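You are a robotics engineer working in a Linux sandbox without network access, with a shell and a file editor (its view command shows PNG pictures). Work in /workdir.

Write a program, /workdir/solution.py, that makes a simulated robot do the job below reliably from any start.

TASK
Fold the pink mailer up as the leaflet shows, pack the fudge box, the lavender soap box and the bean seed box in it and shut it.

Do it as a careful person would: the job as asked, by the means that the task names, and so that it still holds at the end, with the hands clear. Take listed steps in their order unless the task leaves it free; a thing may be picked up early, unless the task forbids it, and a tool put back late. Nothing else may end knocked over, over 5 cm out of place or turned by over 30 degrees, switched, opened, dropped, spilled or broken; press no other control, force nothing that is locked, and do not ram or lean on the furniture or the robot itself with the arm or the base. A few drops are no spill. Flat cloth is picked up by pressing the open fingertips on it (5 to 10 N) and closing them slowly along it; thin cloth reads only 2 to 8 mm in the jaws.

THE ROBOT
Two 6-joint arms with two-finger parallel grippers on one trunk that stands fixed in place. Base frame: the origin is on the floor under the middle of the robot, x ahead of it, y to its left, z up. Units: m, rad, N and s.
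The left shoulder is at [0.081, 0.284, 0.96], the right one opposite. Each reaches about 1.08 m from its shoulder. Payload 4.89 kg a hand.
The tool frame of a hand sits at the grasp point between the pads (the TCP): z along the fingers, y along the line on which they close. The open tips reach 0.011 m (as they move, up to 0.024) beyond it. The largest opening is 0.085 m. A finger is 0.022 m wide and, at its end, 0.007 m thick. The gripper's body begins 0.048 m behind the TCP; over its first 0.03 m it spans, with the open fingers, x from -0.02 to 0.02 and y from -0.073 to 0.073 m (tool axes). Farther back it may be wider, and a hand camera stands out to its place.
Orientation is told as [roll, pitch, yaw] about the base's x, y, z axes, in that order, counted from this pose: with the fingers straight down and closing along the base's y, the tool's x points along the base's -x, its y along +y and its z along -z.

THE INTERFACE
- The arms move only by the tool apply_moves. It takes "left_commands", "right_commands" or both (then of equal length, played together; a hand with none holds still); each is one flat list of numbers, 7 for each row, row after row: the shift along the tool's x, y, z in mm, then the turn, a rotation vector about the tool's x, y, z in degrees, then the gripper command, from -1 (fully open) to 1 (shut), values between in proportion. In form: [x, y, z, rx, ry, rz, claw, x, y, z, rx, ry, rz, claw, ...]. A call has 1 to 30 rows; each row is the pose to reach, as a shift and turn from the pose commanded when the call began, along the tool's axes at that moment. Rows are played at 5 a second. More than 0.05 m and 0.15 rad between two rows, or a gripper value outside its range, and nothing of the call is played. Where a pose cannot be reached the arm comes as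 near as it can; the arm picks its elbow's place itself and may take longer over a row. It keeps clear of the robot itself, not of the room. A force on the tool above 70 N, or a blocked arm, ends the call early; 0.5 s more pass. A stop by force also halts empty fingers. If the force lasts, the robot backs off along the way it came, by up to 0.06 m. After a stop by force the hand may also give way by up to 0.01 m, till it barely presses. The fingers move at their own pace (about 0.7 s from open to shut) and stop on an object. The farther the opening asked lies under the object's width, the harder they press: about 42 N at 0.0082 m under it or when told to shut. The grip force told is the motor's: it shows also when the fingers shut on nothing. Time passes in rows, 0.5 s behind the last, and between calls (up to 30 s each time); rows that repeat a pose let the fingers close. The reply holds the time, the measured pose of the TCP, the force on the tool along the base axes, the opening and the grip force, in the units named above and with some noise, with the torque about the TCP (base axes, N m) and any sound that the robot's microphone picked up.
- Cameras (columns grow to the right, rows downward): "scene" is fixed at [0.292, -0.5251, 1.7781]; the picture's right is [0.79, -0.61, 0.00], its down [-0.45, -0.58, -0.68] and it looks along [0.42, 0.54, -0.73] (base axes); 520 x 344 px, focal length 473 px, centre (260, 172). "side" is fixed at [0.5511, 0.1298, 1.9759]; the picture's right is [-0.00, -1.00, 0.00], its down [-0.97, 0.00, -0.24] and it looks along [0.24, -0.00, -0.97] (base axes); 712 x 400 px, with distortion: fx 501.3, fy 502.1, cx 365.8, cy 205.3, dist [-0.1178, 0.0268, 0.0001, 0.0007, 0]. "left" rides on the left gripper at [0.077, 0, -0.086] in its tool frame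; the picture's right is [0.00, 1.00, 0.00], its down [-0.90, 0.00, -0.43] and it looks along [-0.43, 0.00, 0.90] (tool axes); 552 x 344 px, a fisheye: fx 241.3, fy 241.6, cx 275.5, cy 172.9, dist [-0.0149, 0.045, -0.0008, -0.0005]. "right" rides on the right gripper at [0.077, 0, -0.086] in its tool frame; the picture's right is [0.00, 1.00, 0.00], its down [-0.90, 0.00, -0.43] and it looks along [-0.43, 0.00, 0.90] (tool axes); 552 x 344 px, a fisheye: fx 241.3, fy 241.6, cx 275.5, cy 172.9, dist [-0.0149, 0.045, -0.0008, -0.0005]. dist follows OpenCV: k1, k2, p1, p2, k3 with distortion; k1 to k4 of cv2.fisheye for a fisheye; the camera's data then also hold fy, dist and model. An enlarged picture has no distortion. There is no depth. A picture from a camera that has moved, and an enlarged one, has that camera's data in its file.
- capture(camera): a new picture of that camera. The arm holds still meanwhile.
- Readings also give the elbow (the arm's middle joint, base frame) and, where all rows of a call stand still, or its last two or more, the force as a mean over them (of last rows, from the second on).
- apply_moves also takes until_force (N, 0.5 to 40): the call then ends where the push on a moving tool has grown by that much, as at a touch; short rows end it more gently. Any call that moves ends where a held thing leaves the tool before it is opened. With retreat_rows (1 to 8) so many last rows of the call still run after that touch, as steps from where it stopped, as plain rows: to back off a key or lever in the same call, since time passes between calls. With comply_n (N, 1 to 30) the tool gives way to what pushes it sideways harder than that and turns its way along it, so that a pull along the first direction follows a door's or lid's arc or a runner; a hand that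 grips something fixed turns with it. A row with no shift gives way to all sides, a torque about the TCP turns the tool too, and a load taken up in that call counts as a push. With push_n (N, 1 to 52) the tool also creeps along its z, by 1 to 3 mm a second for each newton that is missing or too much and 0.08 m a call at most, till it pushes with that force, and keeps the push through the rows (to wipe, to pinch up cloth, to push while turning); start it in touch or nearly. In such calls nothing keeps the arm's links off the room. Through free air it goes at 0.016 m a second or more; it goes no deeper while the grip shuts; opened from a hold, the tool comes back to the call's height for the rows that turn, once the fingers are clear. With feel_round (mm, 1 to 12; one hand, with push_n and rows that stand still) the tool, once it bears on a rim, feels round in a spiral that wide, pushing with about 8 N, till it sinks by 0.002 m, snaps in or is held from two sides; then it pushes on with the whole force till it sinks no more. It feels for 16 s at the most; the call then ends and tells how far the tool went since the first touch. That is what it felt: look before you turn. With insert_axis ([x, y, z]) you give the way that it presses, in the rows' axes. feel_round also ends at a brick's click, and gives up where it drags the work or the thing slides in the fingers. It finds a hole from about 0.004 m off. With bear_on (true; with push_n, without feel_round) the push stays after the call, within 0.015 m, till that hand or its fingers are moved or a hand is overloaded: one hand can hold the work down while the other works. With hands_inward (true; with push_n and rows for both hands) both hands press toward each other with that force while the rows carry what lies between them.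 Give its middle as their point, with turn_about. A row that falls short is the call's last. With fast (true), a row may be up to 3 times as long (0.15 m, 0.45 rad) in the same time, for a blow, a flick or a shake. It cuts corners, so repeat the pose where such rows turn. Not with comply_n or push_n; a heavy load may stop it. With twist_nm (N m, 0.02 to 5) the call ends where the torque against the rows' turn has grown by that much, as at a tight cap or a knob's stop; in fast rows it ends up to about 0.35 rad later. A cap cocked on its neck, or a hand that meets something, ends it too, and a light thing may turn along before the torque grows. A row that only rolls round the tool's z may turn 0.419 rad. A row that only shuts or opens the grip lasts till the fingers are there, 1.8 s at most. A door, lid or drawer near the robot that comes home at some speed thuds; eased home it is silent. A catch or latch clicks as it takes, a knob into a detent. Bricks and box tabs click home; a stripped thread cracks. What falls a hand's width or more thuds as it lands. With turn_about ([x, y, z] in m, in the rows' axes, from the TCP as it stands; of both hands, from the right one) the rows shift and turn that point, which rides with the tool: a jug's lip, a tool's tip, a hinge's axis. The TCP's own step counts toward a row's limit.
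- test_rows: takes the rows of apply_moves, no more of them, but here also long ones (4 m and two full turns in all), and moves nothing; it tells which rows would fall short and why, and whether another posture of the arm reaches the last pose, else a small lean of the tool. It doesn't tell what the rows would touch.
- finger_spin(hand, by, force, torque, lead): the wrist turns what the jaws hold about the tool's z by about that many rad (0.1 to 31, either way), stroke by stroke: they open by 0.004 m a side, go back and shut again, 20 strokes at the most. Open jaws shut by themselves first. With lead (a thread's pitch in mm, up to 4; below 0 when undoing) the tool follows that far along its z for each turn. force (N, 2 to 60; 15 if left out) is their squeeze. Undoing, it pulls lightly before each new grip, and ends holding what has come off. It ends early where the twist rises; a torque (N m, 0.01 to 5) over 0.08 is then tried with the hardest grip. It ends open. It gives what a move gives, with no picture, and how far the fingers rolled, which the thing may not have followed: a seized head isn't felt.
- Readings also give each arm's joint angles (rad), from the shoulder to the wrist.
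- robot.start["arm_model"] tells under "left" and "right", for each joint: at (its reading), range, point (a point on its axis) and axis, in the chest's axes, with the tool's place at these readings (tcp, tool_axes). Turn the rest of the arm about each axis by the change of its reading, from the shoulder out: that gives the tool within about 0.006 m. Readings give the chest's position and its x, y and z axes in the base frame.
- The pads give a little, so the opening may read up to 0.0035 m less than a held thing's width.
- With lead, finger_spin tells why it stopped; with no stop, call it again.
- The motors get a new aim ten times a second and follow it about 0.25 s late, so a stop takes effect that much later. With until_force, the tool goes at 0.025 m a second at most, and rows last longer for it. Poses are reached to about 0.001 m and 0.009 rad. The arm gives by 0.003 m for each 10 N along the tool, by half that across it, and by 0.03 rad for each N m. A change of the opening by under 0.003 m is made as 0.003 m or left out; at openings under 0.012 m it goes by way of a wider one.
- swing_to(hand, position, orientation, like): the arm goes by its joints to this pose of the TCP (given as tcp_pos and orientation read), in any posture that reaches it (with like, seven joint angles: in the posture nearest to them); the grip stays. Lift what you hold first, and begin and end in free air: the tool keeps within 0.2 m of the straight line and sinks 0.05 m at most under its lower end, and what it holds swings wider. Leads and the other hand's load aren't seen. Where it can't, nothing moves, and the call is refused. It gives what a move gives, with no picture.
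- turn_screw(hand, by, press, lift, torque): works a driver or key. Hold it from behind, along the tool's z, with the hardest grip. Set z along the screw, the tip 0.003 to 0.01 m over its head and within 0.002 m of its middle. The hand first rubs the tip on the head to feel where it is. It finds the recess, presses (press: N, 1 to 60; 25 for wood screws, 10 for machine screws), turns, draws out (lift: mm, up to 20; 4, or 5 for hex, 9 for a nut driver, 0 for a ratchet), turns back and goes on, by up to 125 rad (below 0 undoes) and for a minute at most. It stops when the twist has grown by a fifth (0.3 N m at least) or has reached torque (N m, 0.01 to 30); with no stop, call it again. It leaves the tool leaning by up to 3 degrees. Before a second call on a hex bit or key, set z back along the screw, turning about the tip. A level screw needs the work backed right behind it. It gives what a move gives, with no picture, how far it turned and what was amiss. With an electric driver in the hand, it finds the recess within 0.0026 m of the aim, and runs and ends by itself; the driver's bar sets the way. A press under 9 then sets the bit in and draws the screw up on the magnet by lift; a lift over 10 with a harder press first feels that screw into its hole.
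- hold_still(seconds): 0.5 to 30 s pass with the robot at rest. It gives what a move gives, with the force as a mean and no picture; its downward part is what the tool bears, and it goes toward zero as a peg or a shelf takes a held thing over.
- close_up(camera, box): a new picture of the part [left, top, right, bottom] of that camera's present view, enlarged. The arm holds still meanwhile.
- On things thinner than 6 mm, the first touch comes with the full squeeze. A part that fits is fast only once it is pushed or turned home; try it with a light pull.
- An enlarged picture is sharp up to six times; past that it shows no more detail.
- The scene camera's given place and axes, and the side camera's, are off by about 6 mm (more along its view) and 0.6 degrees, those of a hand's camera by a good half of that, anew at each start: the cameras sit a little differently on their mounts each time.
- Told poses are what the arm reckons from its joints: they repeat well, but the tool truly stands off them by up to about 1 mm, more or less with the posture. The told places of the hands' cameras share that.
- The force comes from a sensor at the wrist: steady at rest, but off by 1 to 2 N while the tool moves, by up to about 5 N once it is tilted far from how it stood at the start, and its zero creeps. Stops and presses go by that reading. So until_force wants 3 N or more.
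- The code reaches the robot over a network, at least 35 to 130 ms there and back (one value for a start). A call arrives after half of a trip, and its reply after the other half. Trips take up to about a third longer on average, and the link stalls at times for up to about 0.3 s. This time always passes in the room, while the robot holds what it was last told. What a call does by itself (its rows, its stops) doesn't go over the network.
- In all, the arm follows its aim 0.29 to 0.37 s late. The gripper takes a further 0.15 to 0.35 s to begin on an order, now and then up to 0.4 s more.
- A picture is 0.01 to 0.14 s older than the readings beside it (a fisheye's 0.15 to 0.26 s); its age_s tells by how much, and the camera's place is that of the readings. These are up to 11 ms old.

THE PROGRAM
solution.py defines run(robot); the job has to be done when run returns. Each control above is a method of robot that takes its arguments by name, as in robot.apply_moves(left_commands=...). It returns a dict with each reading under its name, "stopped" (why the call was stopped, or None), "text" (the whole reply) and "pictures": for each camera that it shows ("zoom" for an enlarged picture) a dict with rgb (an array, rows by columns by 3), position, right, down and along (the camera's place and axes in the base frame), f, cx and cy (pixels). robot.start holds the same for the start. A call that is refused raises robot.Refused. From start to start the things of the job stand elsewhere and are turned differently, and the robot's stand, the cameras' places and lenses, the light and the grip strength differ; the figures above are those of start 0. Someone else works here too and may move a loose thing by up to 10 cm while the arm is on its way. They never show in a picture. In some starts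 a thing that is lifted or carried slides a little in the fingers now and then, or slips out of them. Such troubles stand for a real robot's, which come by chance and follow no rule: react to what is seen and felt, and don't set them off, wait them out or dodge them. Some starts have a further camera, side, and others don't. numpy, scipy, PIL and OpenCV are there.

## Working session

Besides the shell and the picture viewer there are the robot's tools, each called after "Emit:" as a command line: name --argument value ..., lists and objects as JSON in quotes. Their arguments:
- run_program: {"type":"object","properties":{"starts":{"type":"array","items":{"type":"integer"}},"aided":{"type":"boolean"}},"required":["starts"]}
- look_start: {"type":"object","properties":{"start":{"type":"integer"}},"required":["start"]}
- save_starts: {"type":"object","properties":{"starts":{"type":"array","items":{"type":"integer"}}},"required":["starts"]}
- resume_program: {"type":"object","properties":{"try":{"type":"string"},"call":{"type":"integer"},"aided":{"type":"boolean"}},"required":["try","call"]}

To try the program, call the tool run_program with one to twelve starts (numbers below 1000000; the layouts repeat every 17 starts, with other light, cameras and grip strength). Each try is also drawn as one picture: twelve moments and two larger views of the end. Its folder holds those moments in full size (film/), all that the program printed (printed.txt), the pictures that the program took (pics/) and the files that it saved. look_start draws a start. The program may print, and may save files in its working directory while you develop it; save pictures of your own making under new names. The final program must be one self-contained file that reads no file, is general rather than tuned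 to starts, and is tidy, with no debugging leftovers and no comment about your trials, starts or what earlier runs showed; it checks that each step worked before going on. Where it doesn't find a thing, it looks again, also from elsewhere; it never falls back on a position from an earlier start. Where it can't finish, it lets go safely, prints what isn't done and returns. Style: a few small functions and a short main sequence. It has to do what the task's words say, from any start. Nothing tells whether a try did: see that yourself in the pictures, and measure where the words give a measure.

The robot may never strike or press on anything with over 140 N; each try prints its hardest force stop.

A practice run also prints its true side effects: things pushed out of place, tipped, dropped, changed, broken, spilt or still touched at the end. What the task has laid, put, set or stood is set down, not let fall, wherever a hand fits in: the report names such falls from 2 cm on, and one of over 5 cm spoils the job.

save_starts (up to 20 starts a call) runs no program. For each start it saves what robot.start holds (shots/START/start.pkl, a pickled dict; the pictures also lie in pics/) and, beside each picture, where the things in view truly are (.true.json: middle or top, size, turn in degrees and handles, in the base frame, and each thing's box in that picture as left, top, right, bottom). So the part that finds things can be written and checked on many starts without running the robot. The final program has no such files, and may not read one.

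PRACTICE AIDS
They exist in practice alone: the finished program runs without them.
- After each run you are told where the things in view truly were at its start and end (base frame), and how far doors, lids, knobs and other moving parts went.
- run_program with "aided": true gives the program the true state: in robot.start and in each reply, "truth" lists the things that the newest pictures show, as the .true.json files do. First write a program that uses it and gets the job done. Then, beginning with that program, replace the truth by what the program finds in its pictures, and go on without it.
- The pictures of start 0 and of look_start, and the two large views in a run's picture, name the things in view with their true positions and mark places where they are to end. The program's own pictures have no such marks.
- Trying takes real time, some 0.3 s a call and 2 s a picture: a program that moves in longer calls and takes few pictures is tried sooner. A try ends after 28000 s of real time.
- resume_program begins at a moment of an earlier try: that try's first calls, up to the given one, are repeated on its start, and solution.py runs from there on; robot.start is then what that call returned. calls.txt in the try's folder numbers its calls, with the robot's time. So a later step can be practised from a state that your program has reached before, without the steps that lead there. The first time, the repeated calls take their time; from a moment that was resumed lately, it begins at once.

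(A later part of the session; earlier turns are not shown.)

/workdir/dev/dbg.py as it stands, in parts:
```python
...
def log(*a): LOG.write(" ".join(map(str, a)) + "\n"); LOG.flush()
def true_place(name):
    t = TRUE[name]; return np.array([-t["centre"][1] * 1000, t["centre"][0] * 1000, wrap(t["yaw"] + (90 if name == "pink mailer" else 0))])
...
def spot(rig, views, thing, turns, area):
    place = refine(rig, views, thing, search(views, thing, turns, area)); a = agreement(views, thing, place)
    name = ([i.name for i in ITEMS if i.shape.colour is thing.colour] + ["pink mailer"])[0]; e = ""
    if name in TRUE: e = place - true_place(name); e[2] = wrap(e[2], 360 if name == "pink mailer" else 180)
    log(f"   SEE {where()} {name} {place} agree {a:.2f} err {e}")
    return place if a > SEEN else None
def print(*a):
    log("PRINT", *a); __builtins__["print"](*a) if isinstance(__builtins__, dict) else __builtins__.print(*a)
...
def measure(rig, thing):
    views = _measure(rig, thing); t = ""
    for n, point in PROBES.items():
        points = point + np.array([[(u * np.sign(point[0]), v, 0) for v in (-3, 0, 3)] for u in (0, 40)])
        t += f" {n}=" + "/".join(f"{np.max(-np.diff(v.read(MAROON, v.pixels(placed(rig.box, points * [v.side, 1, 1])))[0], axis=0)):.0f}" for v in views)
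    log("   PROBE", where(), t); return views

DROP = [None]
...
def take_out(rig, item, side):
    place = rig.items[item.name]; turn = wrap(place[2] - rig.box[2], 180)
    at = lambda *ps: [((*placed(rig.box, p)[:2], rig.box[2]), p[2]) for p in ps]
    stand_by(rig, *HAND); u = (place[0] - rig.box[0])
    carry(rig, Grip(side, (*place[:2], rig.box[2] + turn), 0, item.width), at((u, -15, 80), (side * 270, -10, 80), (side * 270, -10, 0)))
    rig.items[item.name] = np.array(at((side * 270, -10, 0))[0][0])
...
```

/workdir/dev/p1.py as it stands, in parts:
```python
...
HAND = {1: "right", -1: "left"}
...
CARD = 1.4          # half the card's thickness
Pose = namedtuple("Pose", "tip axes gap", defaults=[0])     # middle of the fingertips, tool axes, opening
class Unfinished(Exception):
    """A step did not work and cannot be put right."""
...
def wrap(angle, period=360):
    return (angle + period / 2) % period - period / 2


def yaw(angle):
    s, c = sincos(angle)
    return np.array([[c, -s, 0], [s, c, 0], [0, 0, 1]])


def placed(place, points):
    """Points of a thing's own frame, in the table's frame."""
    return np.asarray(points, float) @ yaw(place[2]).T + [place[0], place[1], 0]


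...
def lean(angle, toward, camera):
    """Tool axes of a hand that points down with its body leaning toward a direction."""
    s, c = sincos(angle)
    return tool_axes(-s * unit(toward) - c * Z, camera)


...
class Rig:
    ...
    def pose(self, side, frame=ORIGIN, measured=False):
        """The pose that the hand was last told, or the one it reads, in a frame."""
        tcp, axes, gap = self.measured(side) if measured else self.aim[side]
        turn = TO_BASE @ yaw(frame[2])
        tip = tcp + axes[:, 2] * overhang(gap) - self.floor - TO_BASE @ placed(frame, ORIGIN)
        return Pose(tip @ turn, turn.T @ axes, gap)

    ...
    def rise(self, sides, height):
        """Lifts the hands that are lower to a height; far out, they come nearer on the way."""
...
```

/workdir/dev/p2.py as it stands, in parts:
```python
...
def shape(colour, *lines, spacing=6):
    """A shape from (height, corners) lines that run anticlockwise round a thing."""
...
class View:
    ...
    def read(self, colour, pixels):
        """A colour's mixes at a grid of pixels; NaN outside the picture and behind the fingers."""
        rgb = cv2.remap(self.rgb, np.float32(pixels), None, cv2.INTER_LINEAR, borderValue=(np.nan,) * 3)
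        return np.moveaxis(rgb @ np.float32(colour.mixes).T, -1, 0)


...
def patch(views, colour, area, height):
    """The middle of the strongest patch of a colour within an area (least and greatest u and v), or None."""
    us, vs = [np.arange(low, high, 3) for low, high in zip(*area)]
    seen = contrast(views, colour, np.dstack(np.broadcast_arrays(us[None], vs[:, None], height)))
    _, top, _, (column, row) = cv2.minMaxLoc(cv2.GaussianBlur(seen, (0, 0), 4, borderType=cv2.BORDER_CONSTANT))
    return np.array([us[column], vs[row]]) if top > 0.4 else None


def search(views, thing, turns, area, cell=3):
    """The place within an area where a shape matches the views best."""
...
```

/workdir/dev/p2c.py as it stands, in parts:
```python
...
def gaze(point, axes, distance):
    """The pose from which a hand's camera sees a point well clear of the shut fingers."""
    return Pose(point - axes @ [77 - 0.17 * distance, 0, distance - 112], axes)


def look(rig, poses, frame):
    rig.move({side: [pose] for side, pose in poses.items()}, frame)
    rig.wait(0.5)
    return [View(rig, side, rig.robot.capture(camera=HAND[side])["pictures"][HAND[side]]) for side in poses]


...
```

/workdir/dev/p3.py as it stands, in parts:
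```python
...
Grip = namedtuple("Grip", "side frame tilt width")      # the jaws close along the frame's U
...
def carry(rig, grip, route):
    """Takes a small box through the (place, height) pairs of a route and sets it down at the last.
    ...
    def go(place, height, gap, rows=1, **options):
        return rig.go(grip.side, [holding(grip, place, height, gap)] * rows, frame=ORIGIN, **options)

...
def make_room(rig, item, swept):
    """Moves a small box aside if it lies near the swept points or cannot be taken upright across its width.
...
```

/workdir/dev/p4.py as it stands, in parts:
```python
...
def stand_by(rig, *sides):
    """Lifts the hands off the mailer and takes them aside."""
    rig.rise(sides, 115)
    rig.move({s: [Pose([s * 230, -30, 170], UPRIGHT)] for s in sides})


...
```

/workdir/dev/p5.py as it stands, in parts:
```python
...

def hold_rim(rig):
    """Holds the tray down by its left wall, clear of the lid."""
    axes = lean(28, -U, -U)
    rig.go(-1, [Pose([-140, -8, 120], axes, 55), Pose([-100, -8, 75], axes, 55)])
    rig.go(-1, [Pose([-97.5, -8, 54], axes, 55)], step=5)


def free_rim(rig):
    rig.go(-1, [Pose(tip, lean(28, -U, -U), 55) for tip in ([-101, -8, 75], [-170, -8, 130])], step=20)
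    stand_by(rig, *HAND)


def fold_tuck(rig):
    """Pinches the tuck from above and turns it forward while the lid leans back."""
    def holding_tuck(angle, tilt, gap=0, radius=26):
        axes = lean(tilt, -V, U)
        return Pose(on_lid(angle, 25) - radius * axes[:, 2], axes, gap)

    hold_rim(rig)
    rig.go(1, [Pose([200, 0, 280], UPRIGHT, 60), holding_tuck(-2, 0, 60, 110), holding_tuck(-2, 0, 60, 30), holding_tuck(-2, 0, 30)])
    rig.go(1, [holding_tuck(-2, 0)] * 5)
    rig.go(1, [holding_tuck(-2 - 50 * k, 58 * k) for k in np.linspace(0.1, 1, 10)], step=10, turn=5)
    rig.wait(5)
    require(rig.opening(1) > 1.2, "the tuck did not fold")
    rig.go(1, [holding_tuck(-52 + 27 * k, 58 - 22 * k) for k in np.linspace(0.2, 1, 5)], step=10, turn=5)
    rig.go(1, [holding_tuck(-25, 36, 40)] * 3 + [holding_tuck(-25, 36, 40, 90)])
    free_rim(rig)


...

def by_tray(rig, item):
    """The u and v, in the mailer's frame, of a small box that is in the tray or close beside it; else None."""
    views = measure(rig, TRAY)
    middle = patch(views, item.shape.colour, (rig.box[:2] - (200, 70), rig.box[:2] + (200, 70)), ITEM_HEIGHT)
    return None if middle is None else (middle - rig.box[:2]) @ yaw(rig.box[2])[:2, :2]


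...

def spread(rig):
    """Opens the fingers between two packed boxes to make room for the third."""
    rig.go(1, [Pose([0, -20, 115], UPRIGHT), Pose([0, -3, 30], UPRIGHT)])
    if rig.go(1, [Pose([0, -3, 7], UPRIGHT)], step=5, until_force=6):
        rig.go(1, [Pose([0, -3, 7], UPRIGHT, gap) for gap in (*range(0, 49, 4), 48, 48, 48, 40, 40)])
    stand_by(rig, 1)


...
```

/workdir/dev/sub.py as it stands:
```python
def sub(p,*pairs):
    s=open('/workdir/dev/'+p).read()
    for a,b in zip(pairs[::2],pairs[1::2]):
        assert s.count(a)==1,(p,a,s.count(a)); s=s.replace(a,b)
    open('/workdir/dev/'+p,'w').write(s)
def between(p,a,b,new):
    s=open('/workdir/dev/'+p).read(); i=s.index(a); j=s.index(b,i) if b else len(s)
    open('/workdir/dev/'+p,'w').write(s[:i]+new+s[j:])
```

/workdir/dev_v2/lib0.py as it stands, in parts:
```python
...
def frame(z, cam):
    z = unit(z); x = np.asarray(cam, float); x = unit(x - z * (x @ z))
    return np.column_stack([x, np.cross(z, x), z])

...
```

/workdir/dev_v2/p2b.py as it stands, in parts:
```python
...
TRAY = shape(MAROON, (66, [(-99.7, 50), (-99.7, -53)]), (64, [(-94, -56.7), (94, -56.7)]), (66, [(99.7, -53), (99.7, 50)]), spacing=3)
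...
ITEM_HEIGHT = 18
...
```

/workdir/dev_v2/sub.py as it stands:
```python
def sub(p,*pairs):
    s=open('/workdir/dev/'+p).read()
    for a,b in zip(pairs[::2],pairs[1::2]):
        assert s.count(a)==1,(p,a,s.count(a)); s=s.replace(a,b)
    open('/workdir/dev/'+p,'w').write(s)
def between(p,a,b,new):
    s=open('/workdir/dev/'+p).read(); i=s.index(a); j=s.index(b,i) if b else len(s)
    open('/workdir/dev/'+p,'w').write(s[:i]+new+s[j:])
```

Emit:
resume_program --try "037_start35" --call 383 --aided true

```text
start 35: the program ran to its end; ended at 855 s after 35 calls; force stops 0; side effects: none; picture: runs/040_start35/film.png
truly, at the start (base frame, m): pink mailer middle [0.789, 0.048, 0.741], turned -12.0 degrees; fudge box middle [0.64, 0.233, 0.749], turned 59.0 degrees; pink mailer inside top [0.79, 0.052, 0.743], turned -12.0 degrees; lavender soap box middle [0.636, -0.174, 0.749], turned 110.0 degrees; bean seed box middle [0.854, -0.325, 0.749], turned -14.0 degrees; pink mailer left inner wall middle [0.595, 0.09, 0.741], turned to 0.0 degrees (shut 90.0, open 0.0); pink mailer left wall top middle [0.628, 0.083, 0.741], turned to 0.0 degrees (shut 90.0, open 0.0); pink mailer left back ear middle [0.691, 0.155, 0.741], turned to 0.0 degrees (shut 90.0, open 0.0); pink mailer left outer wall middle [0.662, 0.076, 0.741], turned to -0.0 degrees (shut 90.0, open 0.0); pink mailer left front ear middle [0.655, -0.009, 0.741], turned to -0.0 degrees (shut 90.0, open 0.0); pink mailer left lid wing middle [0.718, 0.237, 0.741], turned to 0.0 degrees (shut 90.0, open 0.0); pink mailer front wall middle [0.771, -0.035, 0.741], turned to 0.0 degrees (shut 90.0, open 0.0); pink mailer back wall middle [0.808, 0.132, 0.741], turned to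 -0.0 degrees (shut 90.0, open 0.0); pink mailer right front ear middle [0.887, -0.06, 0.741], turned to -0.0 degrees (shut 90.0, open 0.0); pink mailer lid middle [0.826, 0.213, 0.741], turned to -0.0 degrees (shut 90.0, open 0.0)
truly, at the end (base frame, m): pink mailer middle [0.658, 0.013, 0.741], turned -88.0 degrees; fudge box middle [0.658, 0.047, 0.752], turned 1.0 degrees; pink mailer inside top [0.662, 0.014, 0.743], turned -88.0 degrees; lavender soap box middle [0.661, -0.021, 0.752], turned -179.0 degrees; bean seed box middle [0.854, -0.325, 0.749], turned -14.0 degrees; pink mailer right lid wing middle [0.716, -0.068, 0.862], turned to 101.1 degrees (shut 90.0, open 0.0); pink mailer left lid wing middle [0.711, 0.098, 0.862], turned to 100.6 degrees (shut 90.0, open 0.0); pink mailer right wall top middle [0.661, -0.082, 0.805], turned to 81.5 degrees (shut 90.0, open 0.0); pink mailer left wall top middle [0.656, 0.109, 0.805], turned to 80.9 degrees (shut 90.0, open 0.0); pink mailer right outer wall middle [0.661, -0.085, 0.773], turned to 89.6 degrees (shut 90.0, open 0.0); pink mailer left outer wall middle [0.656, 0.112, 0.773], turned to 89.6 degrees (shut 90.0, open 0.0); pink mailer right inner wall middle [0.661, -0.078, 0.775], turned to 97.8 degrees (shut 90.0, open 0.0); pink mailer left inner wall middle [0.656, 0.105, 0.775], turned to 98.3 degrees (shut 90.0, open 0.0); pink mailer left back ear middle [0.686, 0.109, 0.772], turned to 89.5 degrees (shut 90.0, open 0.0); pink mailer tuck flap middle [0.738, 0.016, 0.922], turned to 62.1 degrees (shut 90.0, open 0.0); pink mailer lid middle [0.734, 0.015, 0.852], turned to -23.5 degrees (shut 90.0, open 0.0)
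truly, parts that move: pink mailer left inner wall turns from 90 (shut) to 0 (open) degrees: 0 at the start, 0 to 98.3 on the way, 98.3 at the end; pink mailer left wall top turns from 90 (shut) to 0 (open) degrees: 0 at the start, 0 to 80.9 on the way, 80.9 at the end; pink mailer left back ear turns from 90 (shut) to 0 (open) degrees: 0 at the start, 0 to 89.5 on the way, 89.5 at the end; pink mailer left outer wall turns from 90 (shut) to 0 (open) degrees: -0 at the start, -0 to 89.6 on the way, 89.6 at the end; pink mailer left front ear turns from 90 (shut) to 0 (open) degrees: -0 at the start, -0 to -0 on the way, -0 at the end; pink mailer left lid wing turns from 90 (shut) to 0 (open) degrees: 0 at the start, 0 to 100.6 on the way, 100.6 at the end; pink mailer front wall turns from 90 (shut) to 0 (open) degrees: 0 at the start, 0 to 89.6 on the way, 89.6 at the end; pink mailer back wall turns from 90 (shut) to 0 (open) degrees: -0 at the start, -0 to 89.4 on the way, 89.4 at the end
True
True
[34.  -1.8]
```

```bash
cd /workdir; dev/res 037_start35 383 "measure(rig, TRAY); item = ITEMS[1]
find_item(rig, item); p = (rig.items[item.name][:2] - rig.box[:2]) @ yaw(rig.box[2])[:2, :2]
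rig.go(1, [Pose([*p, 70], UPRIGHT), Pose([*p, 25], UPRIGHT)]); rig.go(1, [Pose([*p, 15], UPRIGHT), Pose([270, -10, 15], UPRIGHT)], step=6); rig.rise([1], 110)
at = lambda *ps: [((*placed(rig.box, p)[:2], rig.box[2]), p[2]) for p in ps]
rig.items[item.name] = np.array(at((275, -10, 0))[0][0])
grip = make_room(rig, item, placed(rig.box, TRAY.points)); stand_by(rig, -1)
print(carry(rig, grip, at((230, -20, 30), (190, -20, 80), (34, -20, 80), (34, -3, 80), (34, -3, 3))))
print(by_tray(rig, item))"
```

```text
(no output)
```

Emit:
resume_program --try "037_start35" --call 383 --aided true

```text
start 35: the program ran to its end; ended at 850 s after 30 calls; force stops 0; side effects: none; picture: runs/041_start35/film.png
truly, at the start (base frame, m): pink mailer middle [0.789, 0.048, 0.741], turned -12.0 degrees; fudge box middle [0.64, 0.233, 0.749], turned 59.0 degrees; pink mailer inside top [0.79, 0.052, 0.743], turned -12.0 degrees; lavender soap box middle [0.636, -0.174, 0.749], turned 110.0 degrees; bean seed box middle [0.854, -0.325, 0.749], turned -14.0 degrees; pink mailer left inner wall middle [0.595, 0.09, 0.741], turned to 0.0 degrees (shut 90.0, open 0.0); pink mailer left wall top middle [0.628, 0.083, 0.741], turned to 0.0 degrees (shut 90.0, open 0.0); pink mailer left back ear middle [0.691, 0.155, 0.741], turned to 0.0 degrees (shut 90.0, open 0.0); pink mailer left outer wall middle [0.662, 0.076, 0.741], turned to -0.0 degrees (shut 90.0, open 0.0); pink mailer left front ear middle [0.655, -0.009, 0.741], turned to -0.0 degrees (shut 90.0, open 0.0); pink mailer left lid wing middle [0.718, 0.237, 0.741], turned to 0.0 degrees (shut 90.0, open 0.0); pink mailer front wall middle [0.771, -0.035, 0.741], turned to 0.0 degrees (shut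 90.0, open 0.0); pink mailer back wall middle [0.808, 0.132, 0.741], turned to -0.0 degrees (shut 90.0, open 0.0); pink mailer right front ear middle [0.887, -0.06, 0.741], turned to -0.0 degrees (shut 90.0, open 0.0); pink mailer lid middle [0.826, 0.213, 0.741], turned to -0.0 degrees (shut 90.0, open 0.0)
truly, at the end (base frame, m): pink mailer middle [0.658, 0.013, 0.741], turned -88.0 degrees; fudge box middle [0.658, 0.047, 0.752], turned 1.0 degrees; pink mailer inside top [0.662, 0.014, 0.743], turned -88.0 degrees; lavender soap box middle [0.66, -0.021, 0.752], turned 2.0 degrees; bean seed box middle [0.854, -0.325, 0.749], turned -14.0 degrees; pink mailer left lid wing middle [0.711, 0.098, 0.862], turned to 100.6 degrees (shut 90.0, open 0.0); pink mailer right lid wing middle [0.716, -0.068, 0.862], turned to 101.1 degrees (shut 90.0, open 0.0); pink mailer left wall top middle [0.656, 0.109, 0.805], turned to 80.9 degrees (shut 90.0, open 0.0); pink mailer right wall top middle [0.661, -0.082, 0.805], turned to 81.5 degrees (shut 90.0, open 0.0); pink mailer left outer wall middle [0.656, 0.112, 0.773], turned to 89.6 degrees (shut 90.0, open 0.0); pink mailer right outer wall middle [0.661, -0.085, 0.773], turned to 89.6 degrees (shut 90.0, open 0.0); pink mailer right front ear middle [0.63, -0.082, 0.772], turned to 89.5 degrees (shut 90.0, open 0.0); pink mailer left inner wall middle [0.656, 0.105, 0.775], turned to 98.3 degrees (shut 90.0, open 0.0); pink mailer right inner wall middle [0.661, -0.078, 0.775], turned to 97.8 degrees (shut 90.0, open 0.0); pink mailer left back ear middle [0.686, 0.109, 0.772], turned to 89.5 degrees (shut 90.0, open 0.0); pink mailer tuck flap middle [0.738, 0.016, 0.922], turned to 62.1 degrees (shut 90.0, open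 0.0)
truly, parts that move: pink mailer left inner wall turns from 90 (shut) to 0 (open) degrees: 0 at the start, 0 to 98.3 on the way, 98.3 at the end; pink mailer left wall top turns from 90 (shut) to 0 (open) degrees: 0 at the start, 0 to 80.9 on the way, 80.9 at the end; pink mailer left back ear turns from 90 (shut) to 0 (open) degrees: 0 at the start, 0 to 89.5 on the way, 89.5 at the end; pink mailer left outer wall turns from 90 (shut) to 0 (open) degrees: -0 at the start, -0 to 89.6 on the way, 89.6 at the end; pink mailer left front ear turns from 90 (shut) to 0 (open) degrees: -0 at the start, -0 to -0 on the way, -0 at the end; pink mailer left lid wing turns from 90 (shut) to 0 (open) degrees: 0 at the start, 0 to 100.6 on the way, 100.6 at the end; pink mailer front wall turns from 90 (shut) to 0 (open) degrees: 0 at the start, 0 to 89.6 on the way, 89.6 at the end; pink mailer back wall turns from 90 (shut) to 0 (open) degrees: -0 at the start, -0 to 89.4 on the way, 89.4 at the end
True
[34.  -1.8]
```

```bash
cd /workdir/dev; python3 - <<'E'
from sub import *
between('p5.py','def hold_rim(','def fold_tuck(','''def hold_rim(rig, side):
    """Holds the tray down by a side wall, clear of the lid."""
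    axes = lean(28, side * U, side * U)
    rig.go(side, [Pose([140 * side, -8, 120], axes, 55), Pose([100 * side, -8, 75], axes, 55)])
    rig.go(side, [Pose([97.5 * side, -8, 54], axes, 55)], step=5)


def free_rim(rig, side):
    rig.go(side, [Pose([u * side, -8, z], lean(28, side * U, side * U), 55) for u, z in ((101, 75), (170, 130))], step=20)
    stand_by(rig, *HAND)


''')
s=open('p5.py').read().replace('hold_rim(rig)\n','hold_rim(rig, -1)\n').replace('free_rim(rig)\n','free_rim(rig, -1)\n'); open('p5.py','w').write(s)
between('p5.py','def by_tray(','def spread(','''def in_mailer(rig, u, v):
    """The place on the table of a small box that lies lengthwise at a point of the mailer's frame."""
    return np.r_[placed(rig.box, [u, v, 0])[:2], rig.box[2]]


def fetch(rig, item, slot):
    """Carries a small box low over the table, over the side wall and down into a slot; tells whether it got there."""
    grip = make_room(rig, item, placed(rig.box, TRAY.points))
    stand_by(rig, -grip.side)
    route = [(230 * grip.side, -20, 30), (190 * grip.side, -20, 80), (slot[0], -20, 80), (*slot, 80), (*slot, 2 * CARD)]
    return carry(rig, grip, [(in_mailer(rig, u, v), height) for u, v, height in route])


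def by_tray(rig, item):
    """The u and v, in the mailer's frame, of a small box that is in the tray or close beside it; else None."""
    views = measure(rig, TRAY)
    middle = patch(views, item.shape.colour, (rig.box[:2] - (250, 80), rig.box[:2] + (250, 80)), ITEM_HEIGHT)
    if middle is None:
        return None
    point = (middle - rig.box[:2]) @ yaw(rig.box[2])[:2, :2]
    rig.items[item.name] = in_mailer(rig, *point)
    return point if abs(point[0]) < 195 else None


def draw(rig, point, slot):
    """Presses the fingertips on a small box that has fallen and draws it clear of the wall, or on to its slot."""
    side, outside, by_wall = 1 if point[0] > 0 else -1, abs(point[0]) > 95, abs(point[0]) > 44
    goal = (230 * side, 0) if outside else (34 * side, slot[1]) if by_wall else slot
    axes = lean(16 * by_wall, side * U if outside else -side * U, -V)
    start = np.array([point[0], np.clip(point[1], -28, 0), 0])
    hold_rim(rig, -side)
    rig.go(side, [Pose(start + z * Z, axes) for z in (115, 70)])
    if not rig.go(side, [Pose(start + 12 * Z, axes)], step=5, until_force=4):
        tip = rig.pose(side, rig.box, measured=True).tip - 2 * Z
        rig.go(side, [Pose(tip, axes), Pose(tip + np.r_[goal - point, 0], axes)], step=6)
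    rig.rise([side], 115)
    free_rim(rig, -side)


def reseat(rig, item, slot):
    """Takes up a small box that has fallen into the tray and sets it down square in its slot."""
    views = look(rig, {1: gaze(np.array([0, -10, 0]), lean(4, -V, -V), 340)}, rig.box)
    goal = in_mailer(rig, *slot)
    raised = item.shape._replace(points=item.shape.points + 2 * CARD * Z)
    place = spot(rig, views, raised, goal[2] + np.arange(-30, 31, 10), (goal[:2] - 20, goal[:2] + 20))
    if place is not None:
        carry(rig, Grip(1, place, 0, item.width), [(goal, 10), (goal, 2 * CARD)])


def pack(rig, item, u):
    """Sets a small box down in the tray, lengthwise from front to back; takes it up again if it falls on the way."""
    slot, point, set_down = np.array([u, -3]), None, False
    for _ in range(14):
        if point is None:
            set_down = fetch(rig, item, slot)
        elif np.any(abs(point - slot) > (10, 14)):
            draw(rig, point, slot)
        elif not set_down:
            reseat(rig, item, slot)
            set_down = True
        else:
            return
        point = by_tray(rig, item)
    raise Unfinished(f"the {item.name} could not be packed")


''')
sub('dbg.py','''    place = rig.items[item.name]; turn = wrap(place[2] - rig.box[2], 180)
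''','''    place = true_place(item.name); turn = wrap(place[2] - rig.box[2], 180)
''')
E
cd ..; dev/res 037_start34 270 "drops(rig, ITEMS[1], 34, 1, [80, 60, 40]); drops(rig, ITEMS[1], 34, 1, []); pack(rig, ITEMS[1], 34); spread(rig); drops(rig, ITEMS[2], 0, 1, [80, 60, 35, 10])"
```

```text
(no output)
```

Emit:
resume_program --try "037_start34" --call 270 --aided true

```text
start 34: the program ran to its end; ended at 1256 s after 393 calls; force stops 0; side effects: gift soap was dropped, not set down; lavender soap box was let fall 6 cm into its place; picture: runs/042_start34/film.png
truly, at the start (base frame, m): pink mailer middle [0.796, 0.148, 0.741], turned -77.0 degrees; fudge box middle [0.816, 0.474, 0.749], turned -41.0 degrees; pink mailer inside top [0.8, 0.149, 0.743], turned -77.0 degrees; lavender soap box middle [0.84, -0.193, 0.749], turned -71.0 degrees; bean seed box middle [0.925, -0.216, 0.749], turned 3.0 degrees; pink mailer left front ear middle [0.687, 0.244, 0.741], turned to -0.0 degrees (shut 90.0, open 0.0); pink mailer left inner wall middle [0.75, 0.341, 0.741], turned to 0.0 degrees (shut 90.0, open 0.0); pink mailer left wall top middle [0.758, 0.308, 0.741], turned to 0.0 degrees (shut 90.0, open 0.0); pink mailer left outer wall middle [0.766, 0.274, 0.741], turned to -0.0 degrees (shut 90.0, open 0.0); pink mailer right front ear middle [0.741, 0.013, 0.741], turned to -0.0 degrees (shut 90.0, open 0.0); pink mailer front wall middle [0.713, 0.128, 0.741], turned to 0.0 degrees (shut 90.0, open 0.0); pink mailer left back ear middle [0.85, 0.283, 0.741], turned to 0.0 degrees (shut 90.0, open 0.0); pink mailer right inner wall middle [0.841, -0.046, 0.741], turned to 0.0 degrees (shut 90.0, open 0.0); pink mailer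 right wall top middle [0.834, -0.013, 0.741], turned to 0.0 degrees (shut 90.0, open 0.0); pink mailer right outer wall middle [0.826, 0.021, 0.741], turned to -0.0 degrees (shut 90.0, open 0.0); pink mailer back wall middle [0.879, 0.167, 0.741], turned to -0.0 degrees (shut 90.0, open 0.0)
truly, at the end (base frame, m): pink mailer middle [0.709, 0.0, 0.741], turned -88.0 degrees; fudge box middle [0.707, 0.059, 0.752], turned 3.0 degrees; pink mailer inside top [0.713, 0.0, 0.743], turned -88.0 degrees; lavender soap box middle [0.718, -0.048, 0.752], turned 1.0 degrees; bean seed box middle [0.711, -0.004, 0.752], turned 1.0 degrees; pink mailer right lid wing middle [0.765, -0.081, 0.862], turned to 101.0 degrees (shut 90.0, open 0.0); pink mailer left lid wing middle [0.761, 0.084, 0.862], turned to 101.4 degrees (shut 90.0, open 0.0); pink mailer right wall top middle [0.711, -0.095, 0.805], turned to 81.4 degrees (shut 90.0, open 0.0); pink mailer left wall top middle [0.706, 0.095, 0.805], turned to 83.9 degrees (shut 90.0, open 0.0); pink mailer right outer wall middle [0.712, -0.098, 0.773], turned to 89.6 degrees (shut 90.0, open 0.0); pink mailer left outer wall middle [0.706, 0.099, 0.773], turned to 89.6 degrees (shut 90.0, open 0.0); pink mailer right inner wall middle [0.711, -0.091, 0.775], turned to 97.9 degrees (shut 90.0, open 0.0); pink mailer left inner wall middle [0.706, 0.092, 0.774], turned to 95.4 degrees (shut 90.0, open 0.0); pink mailer left back ear middle [0.737, 0.096, 0.772], turned to 89.5 degrees (shut 90.0, open 0.0); pink mailer tuck flap middle [0.787, 0.002, 0.923], turned to 61.2 degrees (shut 90.0, open 0.0); pink mailer lid middle [0.784, 0.002, 0.853], turned to -22.9 degrees (shut 90.0, open 0.0)
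truly, parts that move: pink mailer left front ear turns from 90 (shut) to 0 (open) degrees: -0 at the start, -0 to 89.5 on the way, 89.5 at the end; pink mailer left inner wall turns from 90 (shut) to 0 (open) degrees: 0 at the start, 0 to 96.2 on the way, 95.4 at the end; pink mailer left wall top turns from 90 (shut) to 0 (open) degrees: 0 at the start, 0 to 83.9 on the way, 83.9 at the end; pink mailer left outer wall turns from 90 (shut) to 0 (open) degrees: -0 at the start, -0 to 90.4 on the way, 89.6 at the end; pink mailer right front ear turns from 90 (shut) to 0 (open) degrees: -0 at the start, -0 to 89.5 on the way, 89.5 at the end; pink mailer front wall turns from 90 (shut) to 0 (open) degrees: 0 at the start, 0 to 89.8 on the way, 89.8 at the end; pink mailer left back ear turns from 90 (shut) to 0 (open) degrees: 0 at the start, 0 to 89.5 on the way, 89.5 at the end; pink mailer right inner wall turns from 90 (shut) to 0 (open) degrees: 0 at the start, 0 to 98.3 on the way, 97.9 at the end
STOPPED the bean seed box could not be packed
```

```bash
cd /workdir; cat > dev/pk <<'E'
#!/bin/bash
# pk <run>: packing story with true places relative to the mailer
python3 - "$1" <<'P'
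import sys,re,json,glob,numpy as np
for f in sorted(glob.glob(f'/workdir/runs/{sys.argv[1]}*/log.txt')):
  last=None; print('==',f.split('/')[3]); on=False
  for l in open(f):
    if l.startswith('STATE pack'): on=True
    if not on: continue
    if ' pic ' in l[:12]:
        t=json.loads(l.split(' ',3)[3]); m=np.array(t['pink mailer']); a=np.radians(m[2]); R=np.array([[np.cos(a),-np.sin(a)],[np.sin(a),np.cos(a)]])
        s=f'box {m} '+' '.join(f"{n[:3]}{((np.array(p[:2])-m[:2])@R).round()}{(p[2]-m[2]+90)%180-90:.0f}" for n,p in t.items() if n!='pink mailer')
        if s!=last: print(l.split()[0],s)
        last=s
    elif re.search(r'PRINT|DROP|draw.*STOP|(carry|spread).*STOP|SEE reseat|^STATE (draw|spread)',l): print(re.sub(r'\s+',' ',re.sub(r'\| box.*|\{.*|\(.*','',l))[:150])
P
E
chmod +x dev/pk; dev/pk 042
```

```text
== 042_start34
#273 box [-16. 706.   1.] fud[-36.   1.]-1 lav[340. 138.]-72 bea[400. 219.]2
DROP at [ 78.6 -20. 110.2] 
#285 box [-16. 706.   1.] fud[-36.   1.]-1 lav[ 55. -15.]2 bea[400. 219.]2
STATE draw 287 
#291 draw:1000<pack t=624 | r [ 55.8 -21.5 21.9] F[-0.6 -0.1 1.6] STOP row 12 
#299 box [-15. 706.   1.] fud[-37.   1.]-1 lav[33.  1.]2 bea[399. 219.]2
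 SEE reseat:1012<pack lavender soap box [ 16.4 707.7 3.4] agree 1.00 err [-1.6 -0.3 0.4] 
#316 box [-15. 706.   1.] fud[-37.   1.]-1 lav[32.  0.]0 bea[399. 219.]2
PRINT trial 60 327 
#330 box [-15. 706.   1.] fud[-37.   1.]-1 lav[268. -10.]-1 bea[399. 219.]2
DROP at [ 56.3 -20. 110.2] 
#342 box [-15. 706.   1.] fud[-37.   1.]-1 lav[ 45. -15.]6 bea[399. 219.]2
STATE draw 344 
#348 draw:1000<pack t=714 | r [ 47. -19.4 21.6] F[-0.5 0.1 1. ] STOP row 12 
#356 box [-15. 707.   1.] fud[-36.  -0.]-1 lav[35.  0.]6 bea[399. 218.]2
 SEE reseat:1012<pack lavender soap box [ 18.4 707. 6.6] agree 1.00 err [-1.6 -1. -0.4] 
#373 box [-14. 707.   1.] fud[-36.  -0.]-1 lav[31. -1.]0 bea[398. 218.]2
PRINT trial 40 384 
#387 box [-14. 707.   1.] fud[-36.  -0.]-1 lav[268. -11.]-1 bea[398. 218.]2
DROP at [ 34. -20. 110.2] 
#399 box [-14. 707.   1.] fud[-36.  -0.]-1 lav[ 29. -14.]8 bea[398. 218.]2
STATE draw 401 
#405 draw:1000<pack t=803 | r [ 29.1 -16.5 20.7] F[0.3 0.2 1.1] STOP row 12 
#413 box [-14. 708.   1.] fud[-36.   1.]-1 lav[31. -8.]8 bea[398. 217.]2
 SEE reseat:1012<pack lavender soap box [ 15.8 701.1 9.3] agree 1.00 err [-1.2 0.1 0.3] 
#430 box [-14. 708.   1.] fud[-36.   1.]-1 lav[32. -1.]0 bea[398. 217.]2
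#444 box [-14. 708.   1.] fud[-36.   1.]-1 lav[268.  -8.]0 bea[398. 217.]2
#457 box [-14. 708.   1.] fud[-36.   1.]-1 lav[32.  1.]0 bea[398. 217.]2
STATE spread 459 
PRINT trial 80 464 
#467 box [-14. 708.   1.] fud[-56.  -0.]1 lav[53.  2.]-1 bea[398. 217.]2
DROP at [ 71.2 -20. 110.3] 
#479 box [-14. 708.   1.] fud[-56.  -0.]1 lav[53.  2.]-1 bea[ 77. -10.]0
STATE draw 481 
#485 draw:1000<pack t=936 | r [ 78.4 -16.1 53.3] F[-1.8 -0.5 2.2] STOP row 6 
#493 box [-13. 709.   1.] fud[-56.  -1.]1 lav[52.  2.]-1 bea[77. -8.]0
STATE draw 495 
#499 draw:1000<pack t=962 | r [ 78.9 -16.4 53.1] F[-3. -1. 4.4] STOP row 6 
#507 box [-11. 709.   1.] fud[-57.  -1.]1 lav[51.  3.]-1 bea[77. -6.]0
STATE draw 509 
#513 draw:1000<pack t=988 | r [ 79.1 -12.9 53.3] F[-2. -0.1 1.8] STOP row 6 
#521 box [-10. 709.   1.] fud[-57.  -1.]1 lav[50.  5.]-1 bea[77. -4.]0
STATE draw 523 
#527 draw:1000<pack t=1013 | r [79. -9.9 52.7] F[-1.5 -0.2 2.1] STOP row 6 
#535 box [ -8. 709.   1.] fud[-57.  -0.]1 lav[50.  5.]-1 bea[77. -3.]0
STATE draw 537 
#541 draw:1000<pack t=1038 | r [78.6 -9.8 52.4] F[-1.8 0. 1.9] STOP row 6 
#549 box [ -7. 709.   1.] fud[-57.  -1.]2 lav[50.  6.]-1 bea[77. -1.]0
STATE draw 551 
#555 draw:1000<pack t=1064 | r [78.3 -7.8 52. ] F[-1.4 0. 0.7] STOP row 6 
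#563 box [ -4. 709.   1.] fud[-58.  -1.]1 lav[48.  7.]-1 bea[76. -0.]0
STATE draw 565 
#569 draw:1000<pack t=1089 | r [80.5 -6.9 52.8] F[-0.7 0.5 1.9] STOP row 6 
#577 box [ -4. 709.   1.] fud[-58.  -1.]1 lav[48.  8.]-1 bea[46.  0.]1
STATE draw 579 
#583 draw:1000<pack t=1115 | r [48. -5.7 39.9] F[-0.4 0.5 1.3] STOP row 9 
#591 box [ -4. 709.   1.] fud[-58.   0.]1 lav[48.  9.]-1 bea[39.  2.]0
STATE draw 593 
#597 draw:1000<pack t=1139 | r [42.2 -3. 38.5] F[-0.2 0.7 1.2] STOP row 9 
#605 box [ -4. 710.   1.] fud[-57.  -1.]1 lav[48.  8.]-1 bea[13.  1.]1
STATE draw 607 
#611 draw:1000<pack t=1165 | r [15. -2. 32.6] F[-0.3 0.4 -0.1] STOP row 10 
#619 box [ -3. 710.   1.] fud[-58.  -1.]1 lav[48.  8.]0 bea[13.  1.]0
STATE draw 621 
#625 draw:1000<pack t=1190 | r [15.1 -5.1 32.7] F[-0.4 0.6 -0.7] STOP row 10 
#633 box [ -3. 710.   1.] fud[-58.  -1.]1 lav[49.  8.]0 bea[15.  1.]0
STATE draw 635 
#639 draw:1000<pack t=1216 | r [15.3 -2.2 20.5] F[0.1 0.4 1.9] STOP row 12 
#647 box [ -2. 710.   1.] fud[-58.  -1.]1 lav[49.  8.]0 bea[9. 2.]0
STATE draw 649 
#653 draw:1000<pack t=1242 | r [12.3 -1.9 20.8] F[-0.4 0.2 0.9] STOP row 12 
#661 box [ -0. 709.   2.] fud[-59.   0.]1 lav[48.  7.]-1 bea[4. 2.]-1
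PRINT STOPPED the bean seed box could not be packed 
```

```bash
cd /workdir/dev; python3 - <<'E'
from sub import *
sub('p5.py','''    start = np.array([point[0], np.clip(point[1], -28, 0), 0])
''','''    start = np.array([side * (max(abs(point[0]), 118) if outside else min(abs(point[0]), 71)), np.clip(point[1], -28, 0), 0])
''','.tip - 2 * Z','.tip - 3.5 * Z','for _ in range(14):','for _ in range(18):','(*range(0, 49, 4), 48, 48, 48, 40, 40)','(*range(2, 47, 4), 46, 46, 46, 40, 40)')
E
cd ..; grep "STATE" runs/042_start34/log.txt | cut -c1-22 | grep -E "pack|spread" | tr '\n' ' '; dev/res 042_start34 459 "spread(rig); drops(rig, ITEMS[2], 0, 1, [80, 100, 60, 35, 10])"
```

```text
STATE pack 270 {"floor STATE pack 327 {"floor STATE pack 384 {"floor STATE pack 441 {"floor STATE spread 459 {"flo STATE pack 464 {"floor 
```

Emit:
resume_program --try "042_start34" --call 459 --aided true

```text
start 34: the program ran to its end; ended at 1363 s after 261 calls; force stops 0; side effects: gift soap was dropped, not set down; lavender soap box was let fall 6 cm into its place; bean seed box was let fall 5 cm into its place; picture: runs/043_start34/film.png
truly, at the start (base frame, m): pink mailer middle [0.796, 0.148, 0.741], turned -77.0 degrees; fudge box middle [0.816, 0.474, 0.749], turned -41.0 degrees; pink mailer inside top [0.8, 0.149, 0.743], turned -77.0 degrees; lavender soap box middle [0.84, -0.193, 0.749], turned -71.0 degrees; bean seed box middle [0.925, -0.216, 0.749], turned 3.0 degrees; pink mailer left front ear middle [0.687, 0.244, 0.741], turned to -0.0 degrees (shut 90.0, open 0.0); pink mailer left inner wall middle [0.75, 0.341, 0.741], turned to 0.0 degrees (shut 90.0, open 0.0); pink mailer left wall top middle [0.758, 0.308, 0.741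], turned to 0.0 degrees (shut 90.0, open 0.0); pink mailer left outer wall middle [0.766, 0.274, 0.741], turned to -0.0 degrees (shut 90.0, open 0.0); pink mailer right front ear middle [0.741, 0.013, 0.741], turned to -0.0 degrees (shut 90.0, open 0.0); pink mailer front wall middle [0.713, 0.128, 0.741], turned to 0.0 degrees (shut 90.0, open 0.0); pink mailer left back ear middle [0.85, 0.283, 0.741], turned to 0.0 degrees (shut 90.0, open 0.0); pink mailer right inner wall middle [0.841, -0.046, 0.741], turned to 0.0 degrees (shut 90.0, open 0.0); pink mailer right wall top middle [0.834, -0.013, 0.741], turned to 0.0 degrees (shut 90.0, open 0.0); pink mailer right outer wall middle [0.826, 0.021, 0.741], turned to -0.0 degrees (shut 90.0, open 0.0); pink mailer back wall middle [0.879, 0.167, 0.741], turned to -0.0 degrees (shut 90.0, open 0.0)
truly, at the end (base frame, m): pink mailer middle [0.714, -0.002, 0.741], turned -89.0 degrees; fudge box middle [0.712, 0.055, 0.752], turned 2.0 degrees; pink mailer inside top [0.718, -0.002, 0.743], turned -89.0 degrees; lavender soap box middle [0.719, -0.005, 0.752], turned 0.0 degrees; bean seed box middle [0.715, -0.059, 0.752], turned 1.0 degrees; pink mailer right lid wing middle [0.769, -0.084, 0.862], turned to 100.9 degrees (shut 90.0, open 0.0); pink mailer left lid wing middle [0.767, 0.081, 0.862], turned to 101.3 degrees (shut 90.0, open 0.0); pink mailer right wall top middle [0.715, -0.098, 0.805], turned to 83.4 degrees (shut 90.0, open 0.0); pink mailer left wall top middle [0.713, 0.093, 0.805], turned to 84.1 degrees (shut 90.0, open 0.0); pink mailer right outer wall middle [0.715, -0.101, 0.773], turned to 89.6 degrees (shut 90.0, open 0.0); pink mailer left outer wall middle [0.713, 0.096, 0.773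], turned to 89.6 degrees (shut 90.0, open 0.0); pink mailer right inner wall middle [0.715, -0.094, 0.774], turned to 95.9 degrees (shut 90.0, open 0.0); pink mailer left inner wall middle [0.713, 0.089, 0.774], turned to 95.2 degrees (shut 90.0, open 0.0); pink mailer left back ear middle [0.743, 0.093, 0.772], turned to 89.5 degrees (shut 90.0, open 0.0); pink mailer tuck flap middle [0.792, -0.002, 0.923], turned to 61.1 degrees (shut 90.0, open 0.0); pink mailer lid middle [0.789, -0.002, 0.853], turned to -22.7 degrees (shut 90.0, open 0.0)
truly, parts that move: pink mailer left front ear turns from 90 (shut) to 0 (open) degrees: -0 at the start, -0 to 90.1 on the way, 89.5 at the end; pink mailer left inner wall turns from 90 (shut) to 0 (open) degrees: 0 at the start, 0 to 96.2 on the way, 95.2 at the end; pink mailer left wall top turns from 90 (shut) to 0 (open) degrees: 0 at the start, 0 to 84.1 on the way, 84.1 at the end; pink mailer left outer wall turns from 90 (shut) to 0 (open) degrees: -0 at the start, -0 to 90.4 on the way, 89.6 at the end; pink mailer right front ear turns from 90 (shut) to 0 (open) degrees: -0 at the start, -0 to 89.5 on the way, 89.5 at the end; pink mailer front wall turns from 90 (shut) to 0 (open) degrees: 0 at the start, 0 to 89.8 on the way, 89.8 at the end; pink mailer left back ear turns from 90 (shut) to 0 (open) degrees: 0 at the start, 0 to 89.5 on the way, 89.5 at the end; pink mailer right inner wall turns from 90 (shut) to 0 (open) degrees: 0 at the start, 0 to 98.3 on the way, 95.9 at the end
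STOPPED the bean seed box could not be packed
```

```bash
cd /workdir; dev/pk 043
```

```text
== 043_start34
#467 box [-14. 708.   1.] fud[-55.  -0.]1 lav[52.  1.]-1 bea[398. 217.]2
DROP at [ 71.2 -20. 110.3] 
#479 box [-14. 708.   1.] fud[-55.  -0.]1 lav[52.  1.]-1 bea[77. -6.]0
STATE draw 481 
#485 draw:1000<pack t=933 | r [ 71.1 -13.6 51. ] F[-1.3 0.2 -0.1] STOP row 6 
#493 box [-13. 709.   1.] fud[-56.  -1.]1 lav[51.  0.]-1 bea[76. -7.]0
STATE draw 495 
#499 draw:1000<pack t=960 | r [ 70.7 -12.6 46. ] F[-0.9 0.1 0.3] STOP row 7 
#507 box [-11. 709.   1.] fud[-56.  -1.]1 lav[50.  1.]-1 bea[75. -6.]0
STATE draw 509 
#513 draw:1000<pack t=986 | r [ 70.2 -12.9 46.4] F[-1. 0.3 0.2] STOP row 7 
#521 box [-10. 708.   1.] fud[-55.  -0.]1 lav[50.  2.]-1 bea[76. -5.]0
STATE draw 523 
#527 draw:1000<pack t=1012 | r [ 70.5 -13. 46.2] F[-1.2 0.1 0.4] STOP row 7 
#535 box [ -8. 709.   1.] fud[-56.  -1.]1 lav[49.  1.]-1 bea[75. -6.]0
STATE draw 537 
#541 draw:1000<pack t=1038 | l [-97.8 -7. 64. ] F[-0.8 -3.7 6. ] op46.0 | r [ 70.1 -13.3 47.2] F[-0.7 0.3 -0.1] STOP row 7 
#549 box [ -7. 709.   1.] fud[-57.  -0.]1 lav[48.  1.]-2 bea[74. -6.]0
STATE draw 551 
#555 draw:1000<pack t=1064 | r [ 70.2 -13.3 42.8] F[-1.1 -0.1 0. ] STOP row 8 
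#563 box [ -5. 711.   1.] fud[-56.  -1.]1 lav[48.  1.]-2 bea[75. -7.]0
STATE draw 565 
#569 draw:1000<pack t=1089 | r [ 70.2 -12.4 46. ] F[-1. 0.1 0.7] STOP row 7 
#577 box [ -4. 711.   1.] fud[-56.  -0.]1 lav[47.  1.]-2 bea[75. -7.]0
STATE draw 579 
#583 draw:1000<pack t=1114 | r [ 71. -11.5 45.9] F[-0.7 0.2 -0.2] STOP row 7 
#591 box [ -3. 711.   1.] fud[-57.  -0.]1 lav[47.  1.]-3 bea[74. -6.]0
STATE draw 593 
#596 draw:999<pack t=1139 | r [ 70.8 -10.9 82.6] F[-0.4 -0.5 0.8] STOP row 7 
#598 draw:1000<pack t=1142 | r [ 70.9 -11.3 43.7] F[-1.1 -0.2 -0.2] STOP row 8 
#606 box [ -1. 712.   1.] fud[-57.  -0.]1 lav[45.  1.]-3 bea[74. -7.]-1
STATE draw 608 
#612 draw:1000<pack t=1167 | r [ 71.2 -14.2 45.3] F[-0.8 -0.1 0.7] STOP row 7 
#620 box [ -1. 713.   0.] fud[-57.  -2.]2 lav[45.  1.]-2 bea[74. -7.]0
STATE draw 622 
#626 draw:1000<pack t=1192 | r [ 70.7 -15.4 45.2] F[-1. 0.3 0.5] STOP row 7 
STATE draw 636 
#640 draw:1000<pack t=1218 | r [ 71.2 -14.9 43. ] F[-0.6 -0.1 0. ] STOP row 8 
#648 box [ -0. 713.   0.] fud[-57.  -2.]2 lav[43.  1.]-2 bea[73. -7.]0
STATE draw 650 
#654 draw:1000<pack t=1244 | r [ 70.6 -15.5 39.9] F[-1.1 0. -0.1] STOP row 9 
#662 box [  1. 713.   0.] fud[-58.  -1.]2 lav[38.  1.]-1 bea[72. -6.]1
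STATE draw 664 
#668 draw:1000<pack t=1270 | r [ 70.7 -11.8 21.8] F[-0.5 -1.1 1.8] STOP row 12 
#676 box [  2. 714.   1.] fud[-58.  -1.]1 lav[7. 3.]-1 bea[69. -6.]0
STATE draw 678 
#682 draw:1000<pack t=1296 | r [68. -8.9 21.7] F[-1.4 0.1 1.4] STOP row 12 
#690 box [  2. 714.   1.] fud[-58.  -1.]1 lav[3. 4.]-1 bea[66. -5.]0
STATE draw 692 
#696 draw:1000<pack t=1322 | r [64.6 -8.4 21.7] F[-1.2 -0.1 1.1] STOP row 12 
#704 box [  2. 714.   1.] fud[-57.  -1.]1 lav[3. 4.]-1 bea[61. -3.]0
STATE draw 706 
#710 draw:1000<pack t=1348 | l [-97.6 -6.8 64.2] F[-6.2 -4.6 13.9] op54.8 | r [61.8 -8.2 21.6] F[-1.6 -2. 4.8] STOP row 12 
#718 box [  2. 714.   1.] fud[-57.  -1.]1 lav[3. 5.]-1 bea[57.  0.]0
PRINT STOPPED the bean seed box could not be packed 
```

```bash
cd /workdir; dev/lg 043_start34 "^#(48[2-9]|49[6-9]|50[0-3]|66[5-9]|67[0-2]|68[0-6]) " 190 | sed -E 's/(\| box\[[^]]*\]).*/\1/; s/STOP.*asked[^|]*/STOP /'; ls runs/043_start34/pics | grep png | head -12 | tr '\n' ' '
```

```text
== runs/043_start34
#482 hold_rim:887<draw t=928 | l [-100.4 -7.8 75.] F[-0.2 -2. 0.4] op54.8 | box[1.9 -3.3 -0.1]
#483 hold_rim:888<draw t=929 | l [-98.4 -7.7 63.6] F[-0.7 -2.5 19.7] op56.4 | box[1.9 -3.3 -0.1]
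#484 draw:999<pack t=932 | l [-98.1 -7.7 63.5] F[-1.2 -2.3 19.2] op56.4 | r [71. -13.6 70.5] F[-1.5 0.3 0.6] | box[1.9 -3.3 -0.1]
#485 draw:1000<pack t=933 | r [71.1 -13.6 51.] F[-1.3 0.2 -0.1] STOP 
#486 draw:1002<pack t=936 | r [24.9 -4.8 47.7] F[0.3 0.5 0.4] | box[2.9 -2.3 -0.1]
#487 rise:198<draw t=937 | r [25.5 -4.6 115.3] F[-0.9 0.1 -0.2] | box[2.9 -2.3 -0.1]
#488 free_rim:892<draw t=939 | l [-169.4 -7.3 129.] F[-0.1 -1.6 -0.8] op54.8 | box[2.9 -2.3 -0.1]
#489 stand_by:665<free_rim t=942 | l [-229.7 -30.2 169.6] F[0.2 0.1 0.2] | r [229.9 -30.3 170.1] F[-0.3 0.2 -0.8] | box[2.9 -2.3 -0.1]
#496 hold_rim:887<draw t=952 | l [-99.8 -7.2 73.9] F[-0.1 -0.5 -0.1] op55.5 | box[2.4 -2.5 -0.2]
#497 hold_rim:888<draw t=955 | l [-97.7 -7.1 63.8] F[-1.5 -4.1 22.4] op55.2 | box[2.4 -2.5 -0.2]
#498 draw:999<pack t=958 | l [-98.1 -6.2 62.2] F[-2.1 -2.6 18.9] op56.0 | r [70.9 -13.7 70.6] F[-0.9 0.4 1.] | box[3.4 -2.5 -0.2]
#499 draw:1000<pack t=960 | r [70.7 -12.6 46.] F[-0.9 0.1 0.3] STOP 
#500 draw:1002<pack t=962 | r [24.9 -3.8 42.9] F[-0.7 0.3 0.3] | box[4.4 -2.5 -0.2]
#501 rise:198<draw t=964 | r [24.6 -3.1 115.3] F[-0.9 0.1 -0.1] | box[4.4 -2.5 -0.2]
#502 free_rim:892<draw t=966 | l [-169.8 -8. 128.2] F[-0.1 -1.5 -0.8] op54.0 | box[4.4 -2.5 -0.2]
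#503 stand_by:665<free_rim t=969 | l [-229.8 -29.9 169.1] F[-0.8 0.3 0.1] | r [229.9 -30.1 169.8] F[-1.1 0.4 -0.4] | box[4.4 -2.5 -0.2]
#665 hold_rim:887<draw t=1262 | l [-100.1 -8.1 73.9] F[0.1 -0.9 0.] op55.2 | box[2.4 -2.8 -0.1]
#666 hold_rim:888<draw t=1265 | l [-98. -6.7 62.5] F[-2. -1.5 19.5] op56.8 | box[2.4 -2.8 -0.1]
#667 draw:999<pack t=1267 | l [-98. -6.8 62.5] F[-1.9 -1.8 21.2] op56.4 | r [71.3 -11.8 70.9] F[-1. -0.1 0.5] | box[2.4 -2.8 -0.1]
#668 draw:1000<pack t=1270 | r [70.7 -11.8 21.8] F[-0.5 -1.1 1.8] STOP 
#669 draw:1002<pack t=1272 | r [33.8 -4. 17.9] F[-0.4 -0.8 0.2] | box[3.4 -1.8 0.9]
#670 rise:198<draw t=1274 | r [33.9 -4.2 115.] F[-0.9 -0.1 0.4] | box[3.4 -1.8 0.9]
#671 free_rim:892<draw t=1276 | l [-169.3 -7.9 128.5] F[0.3 -1.7 0.] op54.0 | box[3.4 -1.8 0.9]
#672 stand_by:665<free_rim t=1279 | l [-229.3 -29.6 168.9] F[-0.2 -0.8 0.2] | r [229.9 -30.2 169.6] F[-0.9 -0.6 -0.3] | box[3.4 -1.8 0.9]
#680 hold_rim:888<draw t=1291 | l [-98.3 -7.2 63.4] F[-1.4 -2.9 19.] op56.0 | box[2.4 -2.4 0.6]
#681 draw:999<pack t=1293 | l [-98.3 -7. 63.3] F[-1.9 -2.9 19.4] op56.0 | r [67.7 -9.3 69.5] F[-0.7 -0.4 0.4] | box[2.4 -2.4 0.6]
#682 draw:1000<pack t=1296 | r [68. -8.9 21.7] F[-1.4 0.1 1.4] STOP 
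#683 draw:1002<pack t=1298 | r [33.9 -3.8 18.1] F[-0.1 0.1 0.9] | box[2.4 -2.4 0.6]
#684 rise:198<draw t=1299 | r [33.8 -3.9 115.] F[-1.4 0.1 0.] | box[2.4 -2.4 0.6]
#685 free_rim:892<draw t=1302 | l [-169.4 -7.5 128.9] F[0.2 -1. 0.1] op54.8 | box[2.4 -2.4 0.6]
#686 stand_by:665<free_rim t=1305 | l [-229.9 -29.3 168.8] F[-0.6 -1.1 0.9] | r [230.1 -30.5 169.3] F[-0.7 0.2 -0.3] | box[2.4 -2.4 0.6]
521_right.png 533_right.png 534_left.png 548_right.png 549_left.png 562_right.png 563_left.png 577_right.png 578_left.png 591_right.png 592_left.png 606_right.png 
```

```bash
cd /workdir; dev/res 043_start34 692 "axes = lean(16, -U, -V); hold_rim(rig, -1)
rig.go(1, [Pose([64, -7, z], axes) for z in (115, 70, 26)])
rig.go(1, [Pose([64, -7, 19], axes)], step=3)
for u in (60, 56, 52, 48, 44): rig.go(1, [Pose([u, -7, 19], axes)], step=4); rig.robot.capture(camera='right')
rig.rise([1], 115); free_rim(rig, -1); print(by_tray(rig, ITEMS[2]))"
```

```text
(no output)
```

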